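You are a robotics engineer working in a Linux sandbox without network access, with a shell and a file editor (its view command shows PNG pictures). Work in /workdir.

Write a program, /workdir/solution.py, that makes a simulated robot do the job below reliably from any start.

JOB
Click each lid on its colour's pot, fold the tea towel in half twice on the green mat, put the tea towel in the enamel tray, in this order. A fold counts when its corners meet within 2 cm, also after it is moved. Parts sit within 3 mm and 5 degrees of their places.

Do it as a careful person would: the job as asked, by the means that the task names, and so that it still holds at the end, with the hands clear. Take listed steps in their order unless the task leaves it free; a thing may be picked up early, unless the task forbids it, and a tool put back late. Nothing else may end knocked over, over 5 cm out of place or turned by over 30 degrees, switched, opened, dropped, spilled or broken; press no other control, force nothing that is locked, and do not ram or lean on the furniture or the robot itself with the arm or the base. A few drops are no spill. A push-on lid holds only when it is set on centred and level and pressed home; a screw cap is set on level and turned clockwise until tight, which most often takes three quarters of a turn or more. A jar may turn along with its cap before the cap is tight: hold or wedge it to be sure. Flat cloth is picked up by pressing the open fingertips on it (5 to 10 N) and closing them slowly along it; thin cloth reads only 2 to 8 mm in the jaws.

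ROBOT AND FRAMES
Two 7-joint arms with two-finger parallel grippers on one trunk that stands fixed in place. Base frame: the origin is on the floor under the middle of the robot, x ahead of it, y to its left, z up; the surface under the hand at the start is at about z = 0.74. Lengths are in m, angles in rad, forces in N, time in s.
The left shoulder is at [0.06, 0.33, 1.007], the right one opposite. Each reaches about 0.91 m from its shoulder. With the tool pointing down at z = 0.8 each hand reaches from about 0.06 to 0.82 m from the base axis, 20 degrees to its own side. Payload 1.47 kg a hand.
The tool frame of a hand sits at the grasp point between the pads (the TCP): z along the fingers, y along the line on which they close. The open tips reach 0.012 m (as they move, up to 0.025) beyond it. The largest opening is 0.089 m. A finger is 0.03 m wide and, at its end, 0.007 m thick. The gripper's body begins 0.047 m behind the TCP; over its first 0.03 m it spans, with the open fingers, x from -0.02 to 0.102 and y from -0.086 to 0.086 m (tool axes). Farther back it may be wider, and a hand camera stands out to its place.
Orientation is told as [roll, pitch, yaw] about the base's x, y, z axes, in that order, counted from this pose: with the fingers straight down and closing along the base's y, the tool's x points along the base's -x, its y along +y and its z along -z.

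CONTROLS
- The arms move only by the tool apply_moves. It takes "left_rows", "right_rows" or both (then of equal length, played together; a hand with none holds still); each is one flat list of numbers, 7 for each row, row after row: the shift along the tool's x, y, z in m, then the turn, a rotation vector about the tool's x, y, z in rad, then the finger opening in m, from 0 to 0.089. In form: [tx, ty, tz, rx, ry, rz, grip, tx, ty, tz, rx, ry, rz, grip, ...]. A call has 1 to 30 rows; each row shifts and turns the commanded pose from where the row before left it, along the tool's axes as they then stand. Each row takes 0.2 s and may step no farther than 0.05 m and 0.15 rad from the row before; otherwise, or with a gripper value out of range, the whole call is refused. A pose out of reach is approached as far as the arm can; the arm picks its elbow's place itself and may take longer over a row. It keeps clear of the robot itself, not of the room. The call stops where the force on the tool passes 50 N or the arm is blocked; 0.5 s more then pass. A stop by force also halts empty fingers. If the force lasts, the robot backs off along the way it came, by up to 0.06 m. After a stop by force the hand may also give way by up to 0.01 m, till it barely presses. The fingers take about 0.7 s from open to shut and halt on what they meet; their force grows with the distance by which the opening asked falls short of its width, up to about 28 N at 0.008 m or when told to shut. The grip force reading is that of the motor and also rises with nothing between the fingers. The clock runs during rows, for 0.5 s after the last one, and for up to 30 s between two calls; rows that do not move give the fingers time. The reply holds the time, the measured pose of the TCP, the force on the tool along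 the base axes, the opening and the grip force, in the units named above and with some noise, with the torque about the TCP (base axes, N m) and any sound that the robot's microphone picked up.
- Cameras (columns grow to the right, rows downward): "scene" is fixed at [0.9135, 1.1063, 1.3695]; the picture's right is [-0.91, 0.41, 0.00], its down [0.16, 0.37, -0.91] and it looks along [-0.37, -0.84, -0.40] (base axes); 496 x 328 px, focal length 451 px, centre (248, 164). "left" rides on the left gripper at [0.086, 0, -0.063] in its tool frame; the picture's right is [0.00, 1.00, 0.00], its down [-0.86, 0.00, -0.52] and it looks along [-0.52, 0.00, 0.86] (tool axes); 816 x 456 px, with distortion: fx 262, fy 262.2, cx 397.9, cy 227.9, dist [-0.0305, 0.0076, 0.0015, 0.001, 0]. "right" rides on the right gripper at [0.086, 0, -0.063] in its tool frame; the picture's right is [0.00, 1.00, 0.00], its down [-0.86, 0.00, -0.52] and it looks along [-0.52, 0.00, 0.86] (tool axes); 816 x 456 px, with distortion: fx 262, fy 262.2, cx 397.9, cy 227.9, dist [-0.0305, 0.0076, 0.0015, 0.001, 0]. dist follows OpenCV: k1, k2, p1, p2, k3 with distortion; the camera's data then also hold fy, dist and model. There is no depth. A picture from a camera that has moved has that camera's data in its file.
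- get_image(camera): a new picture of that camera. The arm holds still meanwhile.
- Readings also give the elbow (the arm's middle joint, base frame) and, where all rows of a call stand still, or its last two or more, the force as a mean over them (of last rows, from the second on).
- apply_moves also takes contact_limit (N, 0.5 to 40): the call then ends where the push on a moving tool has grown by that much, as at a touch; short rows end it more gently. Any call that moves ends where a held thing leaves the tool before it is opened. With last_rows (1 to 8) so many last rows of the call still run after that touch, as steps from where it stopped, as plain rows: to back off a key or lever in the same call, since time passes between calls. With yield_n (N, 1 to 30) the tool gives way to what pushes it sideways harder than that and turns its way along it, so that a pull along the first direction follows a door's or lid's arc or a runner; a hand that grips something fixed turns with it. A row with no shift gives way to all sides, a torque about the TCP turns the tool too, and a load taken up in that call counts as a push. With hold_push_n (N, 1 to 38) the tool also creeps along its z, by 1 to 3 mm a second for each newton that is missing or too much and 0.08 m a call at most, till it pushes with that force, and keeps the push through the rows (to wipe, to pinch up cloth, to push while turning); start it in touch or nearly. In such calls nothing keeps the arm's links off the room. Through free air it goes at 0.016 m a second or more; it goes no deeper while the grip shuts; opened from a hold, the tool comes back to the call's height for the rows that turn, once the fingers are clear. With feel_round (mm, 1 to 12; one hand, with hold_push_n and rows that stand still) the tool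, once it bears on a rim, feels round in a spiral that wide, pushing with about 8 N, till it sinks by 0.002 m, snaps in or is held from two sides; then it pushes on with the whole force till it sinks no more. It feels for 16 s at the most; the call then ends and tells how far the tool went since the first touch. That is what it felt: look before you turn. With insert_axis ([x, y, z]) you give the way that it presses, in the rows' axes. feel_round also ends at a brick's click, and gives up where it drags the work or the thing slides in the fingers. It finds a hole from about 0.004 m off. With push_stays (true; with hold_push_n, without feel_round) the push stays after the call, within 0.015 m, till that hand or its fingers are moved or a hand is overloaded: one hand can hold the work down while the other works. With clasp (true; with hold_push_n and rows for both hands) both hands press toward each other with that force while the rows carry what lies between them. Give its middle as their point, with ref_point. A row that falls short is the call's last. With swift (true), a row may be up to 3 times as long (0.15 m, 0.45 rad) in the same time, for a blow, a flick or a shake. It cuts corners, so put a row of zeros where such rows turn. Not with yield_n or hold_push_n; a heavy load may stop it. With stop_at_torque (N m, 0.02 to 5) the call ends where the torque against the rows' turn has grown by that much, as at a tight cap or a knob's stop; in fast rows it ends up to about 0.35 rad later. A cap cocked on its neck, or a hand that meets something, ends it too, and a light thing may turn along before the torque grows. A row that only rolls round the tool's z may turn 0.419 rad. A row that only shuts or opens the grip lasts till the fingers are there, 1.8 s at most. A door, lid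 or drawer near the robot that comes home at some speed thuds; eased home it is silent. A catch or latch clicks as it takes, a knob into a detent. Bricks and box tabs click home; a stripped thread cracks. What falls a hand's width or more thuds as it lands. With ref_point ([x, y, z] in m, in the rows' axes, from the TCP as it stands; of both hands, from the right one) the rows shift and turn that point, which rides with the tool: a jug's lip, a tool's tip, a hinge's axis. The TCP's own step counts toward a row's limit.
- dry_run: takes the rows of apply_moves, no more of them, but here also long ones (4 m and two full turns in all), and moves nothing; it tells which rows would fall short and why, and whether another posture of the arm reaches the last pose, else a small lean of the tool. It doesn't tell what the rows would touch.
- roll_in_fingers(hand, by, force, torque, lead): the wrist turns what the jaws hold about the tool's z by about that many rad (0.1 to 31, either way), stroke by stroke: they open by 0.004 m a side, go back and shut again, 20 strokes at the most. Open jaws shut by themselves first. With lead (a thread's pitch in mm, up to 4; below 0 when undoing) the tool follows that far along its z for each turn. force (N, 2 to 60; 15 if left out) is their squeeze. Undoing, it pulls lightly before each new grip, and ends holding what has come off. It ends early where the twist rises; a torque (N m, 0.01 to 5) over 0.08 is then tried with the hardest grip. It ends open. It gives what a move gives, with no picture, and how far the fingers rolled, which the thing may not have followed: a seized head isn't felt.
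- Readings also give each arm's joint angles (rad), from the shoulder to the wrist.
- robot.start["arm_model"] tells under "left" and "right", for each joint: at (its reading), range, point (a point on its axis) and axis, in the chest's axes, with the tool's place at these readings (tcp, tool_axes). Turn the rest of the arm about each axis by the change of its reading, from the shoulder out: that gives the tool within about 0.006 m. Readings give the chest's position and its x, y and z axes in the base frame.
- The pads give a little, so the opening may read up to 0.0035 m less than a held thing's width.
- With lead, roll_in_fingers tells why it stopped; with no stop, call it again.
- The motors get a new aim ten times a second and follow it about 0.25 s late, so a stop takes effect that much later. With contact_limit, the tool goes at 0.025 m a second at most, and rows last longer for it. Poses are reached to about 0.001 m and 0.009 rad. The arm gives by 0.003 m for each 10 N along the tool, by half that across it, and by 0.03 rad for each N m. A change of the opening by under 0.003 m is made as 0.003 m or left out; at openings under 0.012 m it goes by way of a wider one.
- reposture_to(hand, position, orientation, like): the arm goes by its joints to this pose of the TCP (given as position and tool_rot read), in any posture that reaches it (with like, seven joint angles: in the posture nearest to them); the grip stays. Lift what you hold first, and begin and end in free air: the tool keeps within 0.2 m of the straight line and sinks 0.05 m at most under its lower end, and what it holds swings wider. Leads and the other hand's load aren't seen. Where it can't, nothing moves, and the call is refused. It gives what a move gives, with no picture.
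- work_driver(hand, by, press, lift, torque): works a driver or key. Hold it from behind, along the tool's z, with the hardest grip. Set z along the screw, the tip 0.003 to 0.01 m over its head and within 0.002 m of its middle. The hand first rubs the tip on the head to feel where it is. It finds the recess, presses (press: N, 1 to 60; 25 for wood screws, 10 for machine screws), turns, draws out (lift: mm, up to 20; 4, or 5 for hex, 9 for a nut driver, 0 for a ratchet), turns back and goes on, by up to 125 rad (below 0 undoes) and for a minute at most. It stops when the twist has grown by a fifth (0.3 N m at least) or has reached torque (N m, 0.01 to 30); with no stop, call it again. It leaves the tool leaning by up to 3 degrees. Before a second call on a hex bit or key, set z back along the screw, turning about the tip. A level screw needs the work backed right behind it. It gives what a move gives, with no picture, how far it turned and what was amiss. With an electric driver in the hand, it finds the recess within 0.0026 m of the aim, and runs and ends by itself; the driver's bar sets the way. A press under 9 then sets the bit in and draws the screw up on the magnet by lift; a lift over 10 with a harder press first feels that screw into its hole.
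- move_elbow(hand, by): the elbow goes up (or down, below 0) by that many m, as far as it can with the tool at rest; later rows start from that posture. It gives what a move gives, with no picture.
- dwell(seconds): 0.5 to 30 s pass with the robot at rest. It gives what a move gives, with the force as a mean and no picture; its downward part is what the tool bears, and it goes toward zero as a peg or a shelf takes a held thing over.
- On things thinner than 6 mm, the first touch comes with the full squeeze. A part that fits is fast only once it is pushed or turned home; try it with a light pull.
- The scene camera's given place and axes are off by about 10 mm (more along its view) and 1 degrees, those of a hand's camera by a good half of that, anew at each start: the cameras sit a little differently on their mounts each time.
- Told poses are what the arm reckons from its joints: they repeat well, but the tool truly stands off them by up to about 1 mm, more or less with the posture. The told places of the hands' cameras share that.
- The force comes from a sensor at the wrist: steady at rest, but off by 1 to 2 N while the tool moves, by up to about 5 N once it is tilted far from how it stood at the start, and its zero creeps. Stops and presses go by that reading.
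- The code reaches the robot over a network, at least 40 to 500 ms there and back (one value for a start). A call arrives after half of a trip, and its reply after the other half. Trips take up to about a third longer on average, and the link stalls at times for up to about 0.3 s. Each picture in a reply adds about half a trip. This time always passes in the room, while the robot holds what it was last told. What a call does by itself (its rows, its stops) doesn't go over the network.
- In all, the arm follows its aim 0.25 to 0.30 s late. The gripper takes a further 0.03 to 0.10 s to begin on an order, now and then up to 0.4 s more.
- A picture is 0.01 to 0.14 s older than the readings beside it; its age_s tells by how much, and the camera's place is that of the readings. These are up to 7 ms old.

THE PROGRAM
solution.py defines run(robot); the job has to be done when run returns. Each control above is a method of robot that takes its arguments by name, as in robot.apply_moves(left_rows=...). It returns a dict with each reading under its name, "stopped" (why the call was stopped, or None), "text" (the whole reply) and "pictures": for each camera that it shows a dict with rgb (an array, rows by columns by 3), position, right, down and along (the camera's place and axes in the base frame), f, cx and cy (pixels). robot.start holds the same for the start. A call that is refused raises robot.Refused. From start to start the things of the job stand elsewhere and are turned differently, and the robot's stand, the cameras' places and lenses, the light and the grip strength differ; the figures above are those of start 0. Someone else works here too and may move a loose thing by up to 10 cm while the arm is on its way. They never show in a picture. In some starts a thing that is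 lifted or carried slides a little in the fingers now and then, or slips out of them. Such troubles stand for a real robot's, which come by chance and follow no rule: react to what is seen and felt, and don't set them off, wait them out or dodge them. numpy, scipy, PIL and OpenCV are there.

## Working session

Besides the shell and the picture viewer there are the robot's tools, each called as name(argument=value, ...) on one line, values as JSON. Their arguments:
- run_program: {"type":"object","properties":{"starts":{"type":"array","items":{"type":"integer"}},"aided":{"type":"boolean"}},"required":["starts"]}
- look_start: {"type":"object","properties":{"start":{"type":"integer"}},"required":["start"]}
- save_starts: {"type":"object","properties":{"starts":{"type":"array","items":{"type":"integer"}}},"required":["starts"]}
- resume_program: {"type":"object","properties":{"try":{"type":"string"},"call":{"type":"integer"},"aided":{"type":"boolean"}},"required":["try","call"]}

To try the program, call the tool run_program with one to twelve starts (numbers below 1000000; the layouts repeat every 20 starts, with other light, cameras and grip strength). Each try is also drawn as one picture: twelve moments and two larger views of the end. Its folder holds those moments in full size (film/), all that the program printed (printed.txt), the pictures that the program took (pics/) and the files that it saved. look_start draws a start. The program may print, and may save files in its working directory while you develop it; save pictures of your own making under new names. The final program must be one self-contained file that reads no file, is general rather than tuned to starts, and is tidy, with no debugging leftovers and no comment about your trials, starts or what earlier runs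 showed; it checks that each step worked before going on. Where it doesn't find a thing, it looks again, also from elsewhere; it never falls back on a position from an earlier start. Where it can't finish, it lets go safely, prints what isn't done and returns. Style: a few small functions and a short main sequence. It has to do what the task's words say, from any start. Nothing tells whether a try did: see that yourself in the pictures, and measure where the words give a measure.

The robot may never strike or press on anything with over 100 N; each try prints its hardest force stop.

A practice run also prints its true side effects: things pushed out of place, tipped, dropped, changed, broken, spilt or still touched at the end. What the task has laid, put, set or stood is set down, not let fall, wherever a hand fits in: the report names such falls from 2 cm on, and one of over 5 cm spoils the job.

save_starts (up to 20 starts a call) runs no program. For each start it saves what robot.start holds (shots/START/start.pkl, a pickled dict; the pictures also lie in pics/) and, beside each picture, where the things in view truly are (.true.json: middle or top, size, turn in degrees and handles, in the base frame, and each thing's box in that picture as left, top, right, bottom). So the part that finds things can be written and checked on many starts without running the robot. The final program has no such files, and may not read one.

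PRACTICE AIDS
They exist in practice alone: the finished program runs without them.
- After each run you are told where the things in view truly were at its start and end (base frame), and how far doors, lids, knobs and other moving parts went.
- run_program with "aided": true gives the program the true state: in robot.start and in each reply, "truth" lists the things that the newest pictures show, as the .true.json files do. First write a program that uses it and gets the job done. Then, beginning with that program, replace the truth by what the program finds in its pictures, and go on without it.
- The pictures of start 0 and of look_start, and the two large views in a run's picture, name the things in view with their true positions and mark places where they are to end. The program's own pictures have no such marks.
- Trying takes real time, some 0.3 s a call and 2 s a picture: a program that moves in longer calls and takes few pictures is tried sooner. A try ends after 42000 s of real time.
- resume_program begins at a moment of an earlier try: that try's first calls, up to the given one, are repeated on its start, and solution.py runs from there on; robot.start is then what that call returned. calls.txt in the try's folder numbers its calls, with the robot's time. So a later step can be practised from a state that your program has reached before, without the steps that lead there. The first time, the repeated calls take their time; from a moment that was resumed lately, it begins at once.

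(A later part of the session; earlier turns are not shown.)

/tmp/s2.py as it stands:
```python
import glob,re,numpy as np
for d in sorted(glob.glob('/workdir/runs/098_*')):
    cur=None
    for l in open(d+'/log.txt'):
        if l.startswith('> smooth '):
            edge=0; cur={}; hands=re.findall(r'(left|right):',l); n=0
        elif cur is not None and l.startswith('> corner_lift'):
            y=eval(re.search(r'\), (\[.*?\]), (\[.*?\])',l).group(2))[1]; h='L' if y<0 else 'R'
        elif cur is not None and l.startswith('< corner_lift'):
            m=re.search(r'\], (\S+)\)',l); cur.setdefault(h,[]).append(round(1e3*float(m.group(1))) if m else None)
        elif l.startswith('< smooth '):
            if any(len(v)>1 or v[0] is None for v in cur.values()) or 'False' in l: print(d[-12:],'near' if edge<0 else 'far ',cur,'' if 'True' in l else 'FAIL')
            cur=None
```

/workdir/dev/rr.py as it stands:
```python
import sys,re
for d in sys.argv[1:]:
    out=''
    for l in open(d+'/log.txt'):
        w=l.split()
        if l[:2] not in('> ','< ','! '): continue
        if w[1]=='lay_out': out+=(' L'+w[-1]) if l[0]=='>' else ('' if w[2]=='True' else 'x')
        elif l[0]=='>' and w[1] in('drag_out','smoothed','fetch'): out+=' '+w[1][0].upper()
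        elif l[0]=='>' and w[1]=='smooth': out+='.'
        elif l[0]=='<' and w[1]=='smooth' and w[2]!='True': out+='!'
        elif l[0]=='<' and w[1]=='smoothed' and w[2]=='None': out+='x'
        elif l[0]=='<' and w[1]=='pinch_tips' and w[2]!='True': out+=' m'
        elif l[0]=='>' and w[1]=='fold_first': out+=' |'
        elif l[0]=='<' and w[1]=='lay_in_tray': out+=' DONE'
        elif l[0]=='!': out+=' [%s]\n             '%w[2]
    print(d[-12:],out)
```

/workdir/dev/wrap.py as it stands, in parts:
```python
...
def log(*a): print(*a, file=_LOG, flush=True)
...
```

run_program(starts=[253,245,259,268,260,274], aided=true)

```text
start 253: the program ran to its end; ended at 315 s after 155 calls; force stops 0; side effects: none; picture: runs/098_start253/film.png
truly, at the start (base frame, m): pot lid middle [0.307, 0.209, 0.757], turned -90.0 degrees; pot lid middle [0.307, 0.393, 0.757], turned -90.0 degrees; pot lid middle [0.307, 0.147, 0.757], turned -90.0 degrees; pot lid middle [0.307, 0.27, 0.757], turned -90.0 degrees; pot lid middle [0.307, 0.332, 0.757], turned -90.0 degrees; tea towel middle [0.386, -0.353, 0.761], its own corners [[0.402, -0.308, 0.741], [0.438, -0.493, 0.745], [0.402, -0.431, 0.795], [0.298, -0.249, 0.741]], 24% lying open; green mat top [0.5, -0.22, 0.74], turned 90.0 degrees; enamel tray top [0.55, 0.27, 0.753], turned -90.0 degrees; finger paint set middle [0.385, 0.27, 0.769], turned -90.0 degrees; finger paint board middle [0.475, 0.27, 0.744], turned -90.0 degrees; enamel tray middle [0.55, 0.27, 0.761], turned -90.0 degrees
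truly, at the end (base frame, m): pot lid middle [0.307, 0.209, 0.757], turned -90.0 degrees; pot lid middle [0.307, 0.393, 0.757], turned -90.0 degrees; pot lid middle [0.307, 0.147, 0.757], turned -90.0 degrees; pot lid middle [0.307, 0.27, 0.757], turned -90.0 degrees; pot lid middle [0.307, 0.332, 0.757], turned -90.0 degrees; tea towel middle [0.549, 0.28, 0.757], its own corners [[0.486, 0.379, 0.759], [0.481, 0.385, 0.756], [0.479, 0.384, 0.754], [0.49, 0.381, 0.763]], 26% lying open; green mat top [0.5, -0.22, 0.74], turned 90.0 degrees; enamel tray top [0.551, 0.27, 0.753], turned -90.0 degrees; finger paint set middle [0.385, 0.27, 0.769], turned -90.0 degrees; finger paint board middle [0.475, 0.27, 0.744], turned -90.0 degrees; enamel tray middle [0.551, 0.27, 0.761], turned -90.0 degrees; drying rack middle [0.58, 0.615, 0.754], turned -90.0 degrees

start 245: the program ran to its end; ended at 321 s after 161 calls; force stops 0; side effects: none; picture: runs/098_start245/film.png
truly, at the start (base frame, m): pot lid middle [0.357, 0.259, 0.757], turned -90.0 degrees; pot lid middle [0.332, 0.445, 0.757], turned 28.0 degrees; pot lid middle [0.363, 0.15, 0.754], turned 25.0 degrees; pot lid middle [0.357, 0.32, 0.757], turned -90.0 degrees; pot lid middle [0.357, 0.382, 0.757], turned -90.0 degrees; tea towel middle [0.393, -0.35, 0.759], its own corners [[0.399, -0.3, 0.741], [0.481, -0.451, 0.743], [0.429, -0.399, 0.791], [0.298, -0.243, 0.741]], 29% lying open; green mat top [0.55, -0.17, 0.74], turned 90.0 degrees; enamel tray top [0.6, 0.32, 0.753], turned -90.0 degrees; finger paint set middle [0.435, 0.32, 0.769], turned -90.0 degrees; finger paint board middle [0.525, 0.32, 0.744], turned -90.0 degrees; enamel tray middle [0.6, 0.32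, 0.761], turned -90.0 degrees
truly, at the end (base frame, m): pot lid middle [0.357, 0.259, 0.757], turned -90.0 degrees; pot lid middle [0.332, 0.445, 0.757], turned 28.0 degrees; pot lid middle [0.364, 0.15, 0.754], turned 25.0 degrees; pot lid middle [0.357, 0.32, 0.757], turned -90.0 degrees; pot lid middle [0.357, 0.382, 0.757], turned -90.0 degrees; tea towel middle [0.596, 0.335, 0.757], its own corners [[0.525, 0.434, 0.758], [0.526, 0.435, 0.756], [0.526, 0.434, 0.754], [0.528, 0.434, 0.76]], 26% lying open; green mat top [0.55, -0.17, 0.74], turned 90.0 degrees; enamel tray top [0.6, 0.32, 0.753], turned -90.0 degrees; finger paint set middle [0.435, 0.32, 0.769], turned -90.0 degrees; finger paint board middle [0.525, 0.32, 0.744], turned -90.0 degrees; enamel tray middle [0.6, 0.32, 0.761], turned -90.0 degrees; drying rack middle [0.63, 0.665, 0.754], turned -90.0 degrees

start 259: the program ran to its end; ended at 385 s after 171 calls; force stops 0; side effects: none; picture: runs/098_start259/film.png
truly, at the start (base frame, m): pot lid middle [0.307, 0.209, 0.757], turned -90.0 degrees; pot lid middle [0.307, 0.393, 0.757], turned -90.0 degrees; pot lid middle [0.3, 0.1, 0.754], turned 126.0 degrees; pot lid middle [0.307, 0.27, 0.757], turned -90.0 degrees; pot lid middle [0.307, 0.332, 0.757], turned -90.0 degrees; tea towel middle [0.388, -0.426, 0.759], its own corners [[0.391, -0.389, 0.746], [0.474, -0.533, 0.745], [0.43, -0.474, 0.784], [0.287, -0.321, 0.741]], 26% lying open; green mat top [0.5, -0.22, 0.74], turned 90.0 degrees; enamel tray top [0.55, 0.27, 0.753], turned -90.0 degrees; finger paint set middle [0.385, 0.27, 0.769], turned -90.0 degrees; finger paint board middle [0.475, 0.27, 0.744], turned -90.0 degrees; enamel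 tray middle [0.55, 0.27, 0.761], turned -90.0 degrees
truly, at the end (base frame, m): pot lid middle [0.307, 0.209, 0.757], turned -90.0 degrees; pot lid middle [0.307, 0.393, 0.757], turned -90.0 degrees; pot lid middle [0.3, 0.1, 0.754], turned 126.0 degrees; pot lid middle [0.307, 0.27, 0.757], turned -90.0 degrees; pot lid middle [0.307, 0.332, 0.757], turned -90.0 degrees; tea towel middle [0.546, 0.276, 0.758], its own corners [[0.484, 0.376, 0.758], [0.48, 0.378, 0.755], [0.477, 0.376, 0.755], [0.487, 0.375, 0.76]], 26% lying open; green mat top [0.5, -0.22, 0.74], turned 90.0 degrees; enamel tray top [0.55, 0.27, 0.753], turned -90.0 degrees; finger paint set middle [0.385, 0.27, 0.769], turned -90.0 degrees; finger paint board middle [0.475, 0.27, 0.744], turned -90.0 degrees; enamel tray middle [0.55, 0.27, 0.761], turned -90.0 degrees; drying rack middle [0.58, 0.615, 0.754], turned -90.0 degrees

start 268: the program ran to its end; ended at 1141 s after 527 calls; force stops 0; side effects: none; picture: runs/098_start268/film.png
truly, at the start (base frame, m): pot lid middle [0.307, 0.209, 0.757], turned -90.0 degrees; pot lid middle [0.307, 0.393, 0.757], turned -90.0 degrees; pot lid middle [0.275, 0.111, 0.753], turned -23.0 degrees; pot lid middle [0.307, 0.27, 0.757], turned -90.0 degrees; pot lid middle [0.282, 0.331, 0.757], turned 7.0 degrees; tea towel middle [0.368, -0.378, 0.761], its own corners [[0.382, -0.325, 0.741], [0.452, -0.491, 0.744], [0.374, -0.443, 0.812], [0.27, -0.291, 0.741]], 27% lying open; green mat top [0.5, -0.22, 0.74], turned 90.0 degrees; enamel tray top [0.55, 0.27, 0.753], turned -90.0 degrees; finger paint set middle [0.385, 0.27, 0.769], turned -90.0 degrees; finger paint board middle [0.475, 0.27, 0.744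], turned -90.0 degrees; enamel tray middle [0.55, 0.27, 0.761], turned -90.0 degrees
truly, at the end (base frame, m): pot lid middle [0.307, 0.209, 0.757], turned -90.0 degrees; pot lid middle [0.307, 0.393, 0.757], turned -90.0 degrees; pot lid middle [0.275, 0.111, 0.753], turned -24.0 degrees; pot lid middle [0.307, 0.27, 0.757], turned -90.0 degrees; pot lid middle [0.282, 0.331, 0.757], turned 7.0 degrees; tea towel middle [0.549, 0.28, 0.757], its own corners [[0.483, 0.377, 0.763], [0.492, 0.37, 0.758], [0.479, 0.383, 0.754], [0.486, 0.378, 0.769]], 26% lying open; green mat top [0.5, -0.22, 0.74], turned 90.0 degrees; enamel tray top [0.55, 0.27, 0.753], turned -90.0 degrees; finger paint set middle [0.385, 0.27, 0.769], turned -90.0 degrees; finger paint board middle [0.475, 0.27, 0.744], turned -90.0 degrees; enamel tray middle [0.55, 0.27, 0.761], turned -90.0 degrees; drying rack middle [0.58, 0.615, 0.754], turned -90.0 degrees

start 260: the program ran to its end; ended at 1095 s after 534 calls; force stops 0; side effects: none; picture: runs/098_start260/film.png
truly, at the start (base frame, m): pot lid middle [0.307, 0.208, 0.757], turned -90.0 degrees; pot lid middle [0.296, 0.409, 0.757], turned -54.0 degrees; pot lid middle [0.307, 0.147, 0.757], turned -90.0 degrees; pot lid middle [0.307, 0.27, 0.757], turned -90.0 degrees; pot lid middle [0.307, 0.332, 0.757], turned -90.0 degrees; tea towel middle [0.379, -0.346, 0.761], its own corners [[0.411, -0.306, 0.741], [0.424, -0.482, 0.745], [0.39, -0.354, 0.796], [0.311, -0.227, 0.741]], 25% lying open; green mat top [0.5, -0.22, 0.74], turned 90.0 degrees; enamel tray top [0.55, 0.27, 0.753], turned -90.0 degrees; finger paint set middle [0.385, 0.27, 0.769], turned -90.0 degrees; finger paint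 board middle [0.475, 0.27, 0.744], turned -90.0 degrees; enamel tray middle [0.55, 0.27, 0.761], turned -90.0 degrees
truly, at the end (base frame, m): pot lid middle [0.307, 0.208, 0.757], turned -90.0 degrees; pot lid middle [0.296, 0.409, 0.757], turned -54.0 degrees; pot lid middle [0.307, 0.147, 0.757], turned -90.0 degrees; pot lid middle [0.307, 0.27, 0.757], turned -90.0 degrees; pot lid middle [0.307, 0.332, 0.757], turned -90.0 degrees; tea towel middle [0.547, 0.284, 0.757], its own corners [[0.477, 0.381, 0.758], [0.486, 0.368, 0.76], [0.473, 0.38, 0.755], [0.484, 0.374, 0.762]], 25% lying open; green mat top [0.5, -0.22, 0.74], turned 90.0 degrees; enamel tray top [0.551, 0.27, 0.753], turned -90.0 degrees; finger paint set middle [0.385, 0.27, 0.769], turned -90.0 degrees; finger paint board middle [0.475, 0.27, 0.744], turned -90.0 degrees; enamel tray middle [0.551, 0.27, 0.761], turned -90.0 degrees; drying rack middle [0.58, 0.615, 0.754], turned -90.0 degrees

start 274: the program ran to its end; ended at 477 s after 234 calls; force stops 0; side effects: none; picture: runs/098_start274/film.png
truly, at the start (base frame, m): pot lid middle [0.557, 0.259, 0.757], turned -90.0 degrees; pot lid middle [0.554, 0.477, 0.757], turned 95.0 degrees; pot lid middle [0.557, 0.197, 0.757], turned -90.0 degrees; pot lid middle [0.557, 0.32, 0.757], turned -90.0 degrees; pot lid middle [0.557, 0.382, 0.757], turned -90.0 degrees; tea towel middle [0.632, -0.327, 0.759], its own corners [[0.641, -0.278, 0.741], [0.734, -0.42, 0.744], [0.678, -0.372, 0.801], [0.515, -0.228, 0.741]], 30% lying open; green mat top [0.75, -0.17, 0.74], turned 90.0 degrees; enamel tray top [0.8, 0.32, 0.753], turned -90.0 degrees; finger paint set middle [0.635, 0.32, 0.769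], turned -90.0 degrees; finger paint board middle [0.725, 0.32, 0.744], turned -90.0 degrees; enamel tray middle [0.8, 0.32, 0.761], turned -90.0 degrees
truly, at the end (base frame, m): pot lid middle [0.557, 0.259, 0.757], turned -90.0 degrees; pot lid middle [0.554, 0.477, 0.757], turned 95.0 degrees; pot lid middle [0.557, 0.197, 0.757], turned -90.0 degrees; pot lid middle [0.557, 0.32, 0.757], turned -90.0 degrees; pot lid middle [0.557, 0.382, 0.757], turned -90.0 degrees; tea towel middle [0.794, 0.33, 0.757], its own corners [[0.726, 0.431, 0.761], [0.728, 0.409, 0.755], [0.717, 0.427, 0.754], [0.72, 0.427, 0.756]], 26% lying open; green mat top [0.75, -0.17, 0.74], turned 90.0 degrees; enamel tray top [0.801, 0.321, 0.753], turned -90.0 degrees; finger paint set middle [0.635, 0.32, 0.769], turned -90.0 degrees; finger paint board middle [0.725, 0.32, 0.744], turned -90.0 degrees; enamel tray middle [0.801, 0.321, 0.761], turned -90.0 degrees; drying rack middle [0.83, 0.665, 0.754], turned -90.0 degrees
```

```bash
cd /workdir; cat > /tmp/pr.py <<'EOF'
import sys,re,numpy as np
def dist(C): 
    C=np.array(C,float); return 'max %2.0f 2d %2.0f z %s'%(max(np.linalg.norm(a-b) for a in C for b in C),max(np.linalg.norm((a-b)[:2]) for a in C for b in C),(C[:,2]-C[:,2].min()).astype(int).tolist())
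for d in sys.argv[1:]:
    print('==',d); C=None; t=0; ctx=''
    for l in open(d+'/log.txt'):
        m=re.search(r' C(\[\[.*\]\])',l)
        if m: C=eval(m.group(1))
        m=re.search(r'shot\d+_\w+ (\[\[.*\]\]) open',l)
        if m: C=np.round(1e3*np.array(eval(m.group(1)))).astype(int).tolist()
        m=re.match(r'  #(\d+) t=(\S+)',l)
        if m: t=(int(m.group(1)),float(m.group(2)))
        if "'hold_push_n': 35" in l: gap=re.findall(r'gap (\S+)',l)
        if l.startswith('> press_flat'): before=C
        if l.startswith('< press_flat'):
            if np.ptp(np.array(C)[:,0])>200: print('  single',t,[c[2]-740 for c in before],'->',[c[2]-740 for c in C],gap)
            else: print('  stack ',t,dist(before),'->',dist(C),gap,'moved',np.subtract(C,before).mean(0)[:2])
        if l.startswith(('! MISHAP','UNFINISHED','< top_layer_off')): print('  ',t,l.strip()[:120], dist(C))
        if l.startswith('< smoothed'): print('   smoothed',t,'None' not in l,[c[2]-740 for c in C])
EOF
python3 /tmp/pr.py runs/098_*; python3 dev/rr.py runs/098_*
```

```text
== runs/098_start245
   smoothed (92, 177.9) True [6, 4, 1, 1]
   (118, 232.8) < top_layer_off 0.0050 max 12 2d  7 z [9, 10, 11, 0]
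  stack  (123, 241.7) max 12 2d  7 z [9, 10, 11, 0] -> max 10 2d  7 z [8, 8, 9, 0] ['0.0209'] moved [4.25 1.5 ]
   (148, 298.6) < top_layer_off 0.0070 max  8 2d  5 z [4, 2, 0, 7]
  stack  (153, 308.2) max  8 2d  5 z [4, 2, 0, 7] -> max  6 2d  5 z [4, 2, 0, 6] ['0.0256'] moved [5.5  1.75]
   (154, 309.8) < top_layer_off 0.0060 max  6 2d  5 z [4, 2, 0, 6]
  stack  (159, 318.7) max  6 2d  5 z [4, 2, 0, 6] -> max 20 2d  9 z [18, 2, 0, 19] ['0.0248'] moved [0.25 6.5 ]
   (160, 321.0) < top_layer_off 0.0060 max  6 2d  3 z [4, 2, 0, 6]
== runs/098_start253
   smoothed (86, 164.4) True [8, 1, 1, 1]
   (112, 222.7) < top_layer_off 0.0020 max 14 2d  9 z [3, 6, 12, 0]
  stack  (117, 233.3) max 14 2d  9 z [3, 6, 12, 0] -> max 10 2d  9 z [2, 5, 7, 0] ['0.0216'] moved [4.25 0.75]
   (142, 292.5) < top_layer_off 0.0130 max 15 2d 13 z [5, 1, 0, 8]
  stack  (147, 301.5) max 15 2d 13 z [5, 1, 0, 8] -> max 12 2d  9 z [5, 1, 0, 8] ['0.0255'] moved [3.   5.75]
   (148, 303.1) < top_layer_off 0.0120 max 12 2d  9 z [5, 1, 0, 8]
  stack  (153, 313.3) max 12 2d  9 z [5, 1, 0, 8] -> max 15 2d 11 z [5, 2, 0, 9] ['0.0253'] moved [0.75 8.25]
   (154, 315.1) < top_layer_off 0.0120 max 15 2d 11 z [5, 2, 0, 9]
== runs/098_start259
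   smoothed (95, 206.0) True [10, 3, 1, 1]
   (122, 276.8) < top_layer_off 0.0070 max 15 2d  4 z [6, 13, 15, 0]
  stack  (127, 286.4) max 15 2d  4 z [6, 13, 15, 0] -> max 13 2d 13 z [5, 8, 9, 0] ['0.0247'] moved [6.5 8.5]
   (158, 359.3) < top_layer_off 0.0070 max 13 2d 10 z [3, 0, 1, 10]
  stack  (163, 370.1) max 13 2d 10 z [3, 0, 1, 10] -> max  9 2d  8 z [3, 0, 0, 3] ['0.0239'] moved [5.   2.75]
   (164, 372.5) < top_layer_off 0.0070 max  9 2d  8 z [3, 0, 0, 3]
  stack  (169, 383.2) max  9 2d  8 z [3, 0, 0, 3] -> max 11 2d 10 z [3, 0, 0, 5] ['0.0237'] moved [1.25 8.25]
   (170, 384.9) < top_layer_off 0.0060 max 11 2d 10 z [3, 0, 0, 5]
== runs/098_start260
   smoothed (120, 253.8) False [4, 1, 3, 1]
   smoothed (178, 354.1) False [3, 1, 3, 1]
  single (241, 479.1) [1, 7, 1, 20] -> [1, 7, 1, 17] ['0.0254']
  single (263, 516.2) [1, 7, 1, 19] -> [1, 7, 1, 20] ['0.0254']
   smoothed (268, 522.4) False [1, 7, 1, 17]
  single (402, 842.0) [6, 17, 1, 4] -> [6, 18, 1, 4] ['0.0218']
  single (410, 853.9) [6, 18, 1, 4] -> [5, 22, 1, 1] ['0.0254']
  single (446, 912.1) [5, 17, 1, 1] -> [5, 17, 1, 1] ['0.0207']
  single (454, 925.6) [5, 17, 1, 1] -> [4, 17, 1, 1] ['0.0215']
   smoothed (459, 931.1) True [4, 17, 1, 1]
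   (485, 986.2) < top_layer_off 0.0060 max 28 2d 28 z [6, 3, 18, 0]
  stack  (490, 996.2) max 28 2d 28 z [6, 3, 18, 0] -> max 31 2d 20 z [5, 8, 28, 0] ['0.0238'] moved [9.25 8.  ]
   (521, 1072.2) < top_layer_off 0.0030 max 24 2d 24 z [12, 8, 0, 4]
  stack  (526, 1081.6) max 24 2d 24 z [12, 8, 0, 4] -> max 18 2d 18 z [4, 5, 0, 7] ['0.0250'] moved [1.5  6.75]
   (527, 1083.1) < top_layer_off 0.0020 max 18 2d 18 z [4, 5, 0, 7]
  stack  (532, 1092.3) max 18 2d 18 z [4, 5, 0, 7] -> max 18 2d 18 z [3, 5, 0, 7] ['0.0246'] moved [-0.75  8.5 ]
   (533, 1094.6) < top_layer_off 0.0030 max 18 2d 18 z [3, 5, 0, 7]
== runs/098_start268
  single (98, 229.6) [1, 11, 1, 1] -> [1, 1, 1, 1] ['0.0216']
   smoothed (119, 261.7) True [1, 1, 1, 1]
   (145, 330.0) < top_layer_off 0.0070 max 21 2d 21 z [0, 5, 8, 0]
  stack  (150, 339.4) max 21 2d 21 z [0, 5, 8, 0] -> max 19 2d 19 z [0, 5, 8, 0] ['0.0211'] moved [4.   1.25]
   (175, 402.1) < top_layer_off 0.0370 max 23 2d 23 z [10, 3, 0, 11]
   (175, 402.1) ! MISHAP packet_in_tray the towel does not lie folded in the tray max 23 2d 23 z [10, 3, 0, 11]
   (175, 402.1) ! MISHAP lay_in_tray the towel does not lie folded in the tray max 23 2d 23 z [10, 3, 0, 11]
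  single (314, 755.9) [1, 17, 1, 1] -> [1, 20, 1, 1] ['0.0235']
  single (322, 770.0) [1, 17, 1, 1] -> [1, 17, 1, 1] ['0.0231']
   smoothed (355, 821.7) False [1, 17, 1, 1]
  single (401, 899.2) [1, 17, 1, 1] -> [1, 16, 1, 1] ['0.0220']
  single (409, 911.4) [1, 16, 1, 1] -> [1, 15, 1, 5] ['0.0231']
  single (445, 967.2) [1, 16, 1, 3] -> [1, 17, 1, 3] ['0.0211']
  single (453, 981.8) [1, 17, 1, 3] -> [1, 17, 1, 4] ['0.0220']
   smoothed (458, 986.7) True [1, 18, 1, 4]
   (484, 1047.6) < top_layer_off 0.0030 max 26 2d 22 z [1, 5, 19, 0]
  stack  (489, 1056.7) max 26 2d 22 z [1, 5, 19, 0] -> max 21 2d 21 z [1, 4, 12, 0] ['0.0211'] moved [4.75 1.  ]
   (514, 1116.4) < top_layer_off 0.0120 max 22 2d 22 z [14, 4, 0, 13]
  stack  (519, 1126.0) max 22 2d 22 z [14, 4, 0, 13] -> max 19 2d 19 z [10, 3, 0, 16] ['0.0231'] moved [2.75 6.25]
   (520, 1128.3) < top_layer_off 0.0100 max 19 2d 19 z [10, 3, 0, 16]
  stack  (525, 1139.2) max 19 2d 19 z [10, 3, 0, 16] -> max 19 2d 18 z [9, 4, 0, 15] ['0.0235'] moved [0.5  8.25]
   (526, 1140.9) < top_layer_off 0.0100 max 19 2d 18 z [9, 4, 0, 15]
== runs/098_start274
  single (89, 179.1) [3, 15, 1, 1] -> [4, 15, 1, 1] ['0.0276']
   smoothed (92, 183.2) False [4, 25, 1, 1]
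  single (152, 302.1) [1, 1, 6, 11] -> [1, 1, 6, 12] ['0.0216']
   smoothed (157, 308.9) True [1, 1, 6, 9]
   (183, 367.6) < top_layer_off 0.0090 max 30 2d 28 z [0, 8, 6, 3]
  stack  (188, 378.1) max 30 2d 28 z [0, 8, 6, 3] -> max 21 2d 20 z [0, 6, 5, 1] ['0.0280'] moved [4.75 4.  ]
   (219, 450.0) < top_layer_off 0.0040 max 22 2d 20 z [9, 0, 10, 10]
  stack  (224, 461.0) max 22 2d 20 z [9, 0, 10, 10] -> max 22 2d 22 z [4, 0, 2, 3] ['0.0276'] moved [1.   2.25]
   (226, 463.3) < top_layer_off 0.0030 max 24 2d 22 z [9, 0, 4, 5]
  stack  (231, 474.5) max 24 2d 22 z [9, 0, 4, 5] -> max 21 2d 21 z [4, 0, 2, 4] ['0.0267'] moved [-3.25  4.  ]
   (233, 477.0) < top_layer_off 0.0030 max 23 2d 22 z [7, 1, 0, 2]
098_start245  D L1 L1 L-1 S.. | L-1 DONE
098_start253  D L1 L1 L-1 S.. | L-1 DONE
098_start259  D L1 L1 L-1x L-1 S.. | L-1 DONE
098_start260  D L1 L1 L1 L-1 L1 S...x m S...x L1 L-1 S...x L1 L-1x L1x L-1 L1 L1 L1 L1 L-1 S.... | L-1 DONE
098_start268  D L1 L1 L-1x L-1 L1 S.. | L-1 [packet_in_tray]
              [lay_in_tray]
              F D L1 L1 L1 D L1 L1 L-1x L-1 S....x L1x S.... | L-1 DONE
098_start274  D L1 L1 L-1 S..!x L1 L-1 S.. | L-1 DONE
```

```bash
cd /workdir; python3 dev/tab.py runs/098_* | cut -c1-220; cat runs/098_*/printed.txt; sed -i 's/089_\*/098_*/; s/+glob.glob(.\/workdir\/runs\/091_\*.)//; s/edge=int(re.search(r.*group(1)); cur/edge=0; cur/' /tmp/s2.py; python3 /tmp/s2.py
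```

```text
098_245 z (  1,  6,  4,  1) F2 (  1,  0,  9)( -2,  1, 10)( -5,  3, 11) 12 T ( -3,  1, -3)( -4,  3, -5)( -4,  2, -7)  8/ 5 
098_253 z (  1,  8,  1,  1) F2 (  0, -1,  3)(  2,  8,  6)(  5,  6, 12) 14 T ( -5,  0, -3)(-10,  8, -7)(-12,  5, -8) 15/13 
098_259 z (  1, 10,  3,  1) F2 (  2, -4,  6)(  2, -3, 13)( -1, -3, 15) 15 T ( -2, -2, -7)( -6, -1,-10)( -9, -4, -9) 13/10 
098_260 z (  1,  4, 17,  1) F2 ( 18, 17,  6)( -1, -3,  3)( 14, 16, 18) 28 T (-14, 14,  8)(-10,  2,  4)(-19, 14, -4) 24/24 
098_268 z (  1,  1,  1,  1) F2 (  5, -3,  0)(  3,  1,  8)(-11,-14,  5) 21 T ( -6, -6,  1)( -9,  0,-10)(  7,-16, -7) 23/23 packet_in_tray 
098_268 z (  4,  1, 18,  1) F2 (  7,  2,  1)(-12,-10,  5)(  1,  7, 19) 26 T ( -7,  3,  1)(  3, -6, -9)(-13,  9,-13) 22/22 
098_274 z (  1,  9,  6,  1) F2 (  1, -7,  3)(  1, -6,  6)(-22,-18,  8) 30 T ( -5, -5,  1)( -8, -6,  1)(  0,-20, -9) 22/20 
098_start260 far  {'L': [16, 9], 'R': [0]} 
098_start260 far  {'L': [16, 6]} 
098_start260 far  {'L': [4], 'R': [14, 12, 12]} 
098_start260 far  {'R': [14, 15, 15]} 
098_start268 far  {'L': [0], 'R': [8, 1]} 
098_start268 far  {'L': [0], 'R': [15, 12, 12]} 
098_start268 far  {'L': [1], 'R': [12, 14, 10]} 
098_start268 far  {'R': [13, 13, 13]} 
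098_start274 far  {'L': [3], 'R': [13, None]} FAIL
098_start274 far  {'L': [10, 8], 'R': [5]} 
```

```bash
cd /workdir; cat dev/tab.py | head -40; python3 dev/tab.py runs/08[5-9]_* runs/091_* 2>/dev/null | cut -c1-160
```

```text
"""every attempt: flat z by NL FL FR NR, then the corner vectors after each fold and in the tray"""
import sys,re,numpy as np
def C(l):
    m=re.search(r' C(\[\[.*\]\])',l)
    if m: return np.array(eval(m.group(1)),float)
    m=re.search(r'shot\d+_\w+ (\[\[.*\]\])',l)
    if m: return np.array(eval(m.group(1)))*1e3
def mx(c,k=3): return max(np.linalg.norm((a-b)[:k]) for a in c for b in c)
def fmt(v): return '('+','.join('%3d'%round(x) for x in v)+')'
for d in sys.argv[1:]:
    last=None; s=None
    for l in open(d+'/log.txt'):
        c=C(l)
        if c is not None: last=c
        if last is None: continue
        if l.startswith('> fold_first'):
            r=last-last.mean(0); o=[int(np.argmax(r[:,:2]@w)) for w in((-1,1),(1,1),(1,-1),(-1,-1))]; s='%s_%s z %s'%(d[-12:-9],d[-3:],fmt(last[o,2]-740))
        elif s and l.startswith('< turn_over_end'):
            c=last[o]; s+=' F2 '+''.join(fmt(v-c[0]) for v in c[1:])+' %2d'%round(mx(c))
        elif s and l.startswith('< lower_into'):
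            c=last[o]; s+=' T '+''.join(fmt(v-c[0]) for v in c[1:])+' %2d/%2d'%(round(mx(c)),round(mx(c,2)))
        elif s and l.startswith(('< lay_in_tray','! MISHAP')): print(s,l[9:24] if l[0]=='!' else ''); s=None
087_200 z (  1,  4,  1,  1) F2 (  2,  5,  2)(  1, -3,  8)( -5,  6,  5) 11 T ( -3,  6, -1)( -6,  1, -5)( -4,  7, -6) 10/ 8 
087_201 z (  3,  4,  1,  1) F2 (  3, -2,  4)( -1, -7, 11)( -5, -5, 10) 13 T ( -4, -1, -8)( -4, -4, -9)( -4, -3,-11) 12/ 6 
087_202 z (  1, 10,  6,  1) F2 (  6,  0,  6)(  6,  2,  8)( -1, -6, 10) 12 T (-10, -3, -4)(-12,  0, -5)(-12, -6, -9) 16/13 
087_203 z (  2,  1,  4,  1) F2 ( -1,  0,  2)( -3, -2,  5)( -8,  5, 14) 17 T ( -4,  4, -1)( -4,  6, -4)( -5, 11,-14) 18/12 
087_205 z (  1,  3,  1,  1) F2 (  3, -4,  6)(  5, -3, 11)(  3, -3, 13) 14 T ( -5, -3, -7)( -9, -1, -9)(-10, -3,-10) 14/10 
087_206 z (  1,  6,  1,  1) F2 (  2,  0,  5)( -1, -6,  9)( -3, -2, 11) 12 T ( -5,  2, -3)( -6, -3, -7)( -6,  0, -9) 11/ 7 
087_207 z (  1, 10,  1,  3) F2 (  5, -9,  0)(  8, -3,  6)( -1,-15,  6) 16 fold_second the
087_207 z (  1,  1,  1,  1) F2 ( 17,  7,  9)( 17,  0,  7)( 17,  0,  9) 20 T (-10,  2, -2)(-13, -5, -5)(-13, -7, -6) 16/15 
087_209 z (  1, 13,  2,  1) F2 (  3, -6,  3)(  1, -5,  4)(  0,-15,  6) 16 fold_second the
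087_211 z (  1,  5,  6,  1) F2 (  2, -4,  1)(  0, -2,  2)( -8, -4,  7) 12 T ( -6, -6,  1)( -6, -3,  1)( -7, -5, -7) 11/ 9 lay_in_tray the
087_211 z ( 14,  1,  1,  8) F2 (  5,  0,  3)( -9, -7, 10)(-13, -4, 35) 38 T (-11,  4, -9)(  0, -4,-16)(-14,  9,-18) 25/19 
087_214 z (  3,  1,  1,  1) F2 (  3, -1,  1)( -3,  3,  9)( -7,  3, 12) 15 T ( -6,  0, -1)( -4,  4,-10)( -2,  5,-11) 12/ 6 
087_217 z (  6,  9,  7,  5) F2 (  1, -7,  5)(  3, -8,  9)( -2,-18, 18) 26 fold_second the
087_217 z (  2,  5,  5,  1) F2 (  1, -8,  4)( -3, -4, 12)( -5,-11, 13) 18 T ( -6, -6, -7)( -4, -1, -6)( -3, -8, -9) 12/ 9 
088_224 z (  1, 12,  1,  1) F2 ( -2, -7,  6)( -1,  8,  7)(  0,  6,  8) 15 T (  0, -4, -4)( -1,  9, -6)( -4,  6, -6) 13/13 
088_228 z (  1, 13,  1,  1) F2 (  2, -5,  5)(  3, -1, 16)(  0, -9, 14) 17 T ( -7, -4,  1)(-11,  0, -6)(-13, -6, -6) 16/14 
088_229 z (  3,  1,  5,  2) F2 (  2,-10,  1)( -3,  0,  2)( -4, -7,  8) 11 T ( -4, -5, -3)( -2,  4, -5)( -5, -4,-11) 13/ 9 
088_230 z (  1,  1,  2,  1) F2 (  0, -6,  5)(  2, -3, 10)(  0, -3, 12) 12 T ( -5, -5,  0)( -9, -1, -1)( -9, -2, -3) 10/ 9 
088_231 z (  1,  6,  1,  1) F2 (  7, -2,  2)(  4,  3,  7)(  1,  2,  8)  9 T ( -8,  0, -2)( -9,  6, -6)(-11,  4, -7) 14/12 
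088_232 z (  1,  7,  1,  1) F2 (  5, -3,  0)(  0, -4,  3)(  1, -6,  3)  7 T ( -4, -1, -1)( -5,  1, -3)( -9, -1, -5) 10/ 9 
088_233 z (  3,  6,  4,  1) F2 (  2, -6,  7)(  1,  1,  7)( -9,-14, 11) 20 T ( -9, -5, -2)( -8,  1, -2)( -8, -5, -6) 11/10 
088_234 z (  6,  2,  1,  1) F2 (  1, -5,  6)( -2,  0, 12)( -4,  1, 13) 14 T ( -4,  0,-10)( -5,  6,-13)( -6,  5,-14) 16/ 8 
088_235 z (  2,  7,  6,  1) F2 ( -1, -1,  5)(  1,  1,  7)( -2,  5,  6)  8 T ( -3,  5, -5)( -7,  7, -6)( -8,  9, -9) 15/12 
088_236 z (  2,  1,  7,  7) fold_first the 
088_236 z (  2,  1,  1,  4) F2 (  2, -2,  4)(  4, -9, 18)( -3,-13, 14) 21 lay_in_tray the
088_238 z (  1,  6,  5,  1) F2 (  4, -3,  0)(  4,  0,  7)( -1, -5,  9) 10 T ( -5, -2,  0)( -8,  1, -4)( -8, -4, -7) 11/ 9 lay_in_tray the
088_238 z (  1,  1, 10,  1) F2 (  7,  2,  4)(-23,-13,  5)( -7,  4, 15) 34 T (-10,  2,  0)( 15,-12, -9)(-11,  9,-11) 33/33 lay_in_tray the
088_239 z (  1,  2,  1,  1) F2 (  1, -1,  6)( -2,  2, 14)( -7,  4, 13) 15 T ( -1,  2, -5)( -4,  4,-10)( -1,  5,-10) 11/ 6 
089_244 z (  1, 10,  5,  1) fold_first the 
089_244 z (  1, 10,  1,  1) F2 (  0,  1, 11)(-13,-11,  6)( -5,  7,  9) 20 T ( -2,  3,-12)(  7, -5,-10)( -7, 15,-14) 25/24 lay_in_tray the
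089_244 z (  4,  2,  1,  1) F2 (  3, -4,  5)(  6,  0, 14)( -3, -5, 13) 15 T ( -9, -4, -5)(-12,  1,-11)( -8, -3,-13) 16/12 
089_245 z (  1,  3,  1,  1) F2 (  5,  1,  2)( -2, -3,  4)( -7,  5, 26) 27 T ( -7,  5, -2)( -8,  7, -8)(-11,  8,-10) 17/14 
089_247 z (  1, 10,  1,  3) F2 (  8,  0,  2)(  4,  4,  2)(  0, -1,  7)  9 T ( -8, -1, -1)(-11,  5, -3)(-11,  2, -5) 12/12 
089_249 z (  5,  1,  6,  5) F2 (  7, -4,  0)(  7, -2,  4)(  0, -6, 16) 18 T ( -9, -5,  0)(-12, -2, -6)(-10, -5,-15) 19/12 
089_250 z (  1,  6,  6,  1) F2 (  5,  3,  4)(  6,  5,  5)(  2,  7, 10) 12 T ( -8,  4, -2)(-13,  6, -2)(-12,  7, -6) 15/14 
089_252 z (  4,  6,  8,  1) F2 (  3,  0,  5)(  5, -5,  4)(  2, -3,  8)  9 T ( -7,  2, -4)(-10, -2, -3)(-11,  0,-10) 15/11 
089_254 z (  6,  1,  1,  5) F2 (  3,  2,  1)( -2,  5, 13)( -4,  9, 20) 22 T ( -4,  6,  0)(-10, 14,-10)(-12, 17,-17) 27/21 lay_in_tray the
089_254 z ( 15,  1,  5,  4) F2 ( 20, 17,  0)( 12, 14,  5)( 13, 21, 25) 35 T ( 14,-35,  6)( 23,381, 19)( 11,389,  3) 424/424 lay_in_tray the
089_255 z (  1,  7,  3,  3) F2 (  2,  3,  7)(  0,  4,  8)( -5,  6, 15) 17 T ( -2,  5, -4)( -3,  7, -6)( -2,  8, -8) 11/ 8 
089_258 z (  1,  6,  1,  2) F2 ( -1, -7,  0)( -4,  5,  6)(-17,-13, 31) 38 T ( -2, -5,  1)( -1,  6, -6)( -1, -2, -6) 13/11 
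091_260 z ( 11,  1,  1,  1) F2 (  5, -1,  1)( -3, -6,  5)(-13, -3,  8) 19 T (-13,  4, -9)(-10,  7,-20)( -8,  6,-21) 23/14 
091_261 z (  2,  3,  5,  1) F2 (  3, -2,  6)(  2, -3,  8)( -4,  0, 12) 13 T ( -4, -1, -3)( -7,  0, -4)( -3,  2, -8)  9/ 7 
091_262 z (  1,  1,  4,  6) F2 (  7,  2,  0)(  8,  6,  1)(  3,  4,  9) 10 T ( -8, -2,  4)(-13,  5,  1)(-15,  3,-10) 18/15 
091_263 z (  3,  1,  1,  1) F2 (  2, -3,  2)(  4, -1,  5)(  0, -5,  7)  9 T ( -7,  0, -8)(-10,  2, -9)(-10, -2,-13) 17/10 
091_266 z (  1,  7,  5,  6) F2 (  5, -2,  0)(  2,  3,  1)( -1, -3, 13) 14 T ( -8, -2,  1)(-11,  2,  0)(-11, -2, -9) 14/11 
091_268 z (  1,  1,  1,  4) fold_first the 
091_268 z (  7,  1,  1, 13) F2 (  5, -4,  0)(  6,  0,  9)( -7,-12, 21) 25 T (-11, -5, -4)(-16,  1,-19)(-12, -8,-19) 25/16 
091_271 z (  1,  3,  1,  1) F2 (  2, -1,  5)(  0, -1, 12)( -4,  2, 11) 12 T ( -4,  1, -4)( -7,  3, -8)( -3,  5, -8) 11/ 8 
091_273 z (  1,  1,  6,  2) F2 (  4, -8,  3)(  1, -6,  9)( -2,-11, 11) 16 T (-10, -8, -4)(-13, -6, -8)(-13, -9,-12) 20/16 
091_274 z (  1,  6,  8,  1) F2 (  1,  1,  7)(-44,-26,  2)( -4,  9,  6) 53 T ( -5,  2, -6)( 39,-34, -4)(-11, 10, -8) 67/67 lay_in_tray the
091_274 z (  1,  1,  5,  1) F2 (  3,  2,  4)( -5,  3,  5)( -3,  5,  9) 11 fold_second the
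091_274 z (  2,  3,  4,  1) F2 (  4,  1,  1)(-13,  5,  2)(-12, 16, 12) 25 T ( -4,  4,  0)(  9, 15, -5)(  3, 20, -4) 21/20 lay_in_tray the
091_276 z (  4,  2,  1,  3) F2 (  4, -1,  1)(  2,  0,  9)( -1,  2, 14) 14 T ( -8,  0, -3)( -7,  3, -8)( -8,  4,-10) 13/ 9 
091_277 z (  7,  6,  1,  1) F2 (  4,  0,  4)( -1, -5,  9)( -3, -6, 11) 13 T ( -4,  1,-10)( -5, -4,-10)( -6, -5,-12) 14/ 8 
091_279 z (  1,  6,  1,  1) F2 (  2,  1,  2)( -1, -1,  4)( -3,  1,  5)  6 T ( -4,  2, -2)( -7, -2, -6)( -7,  0, -8) 11/ 7 
```

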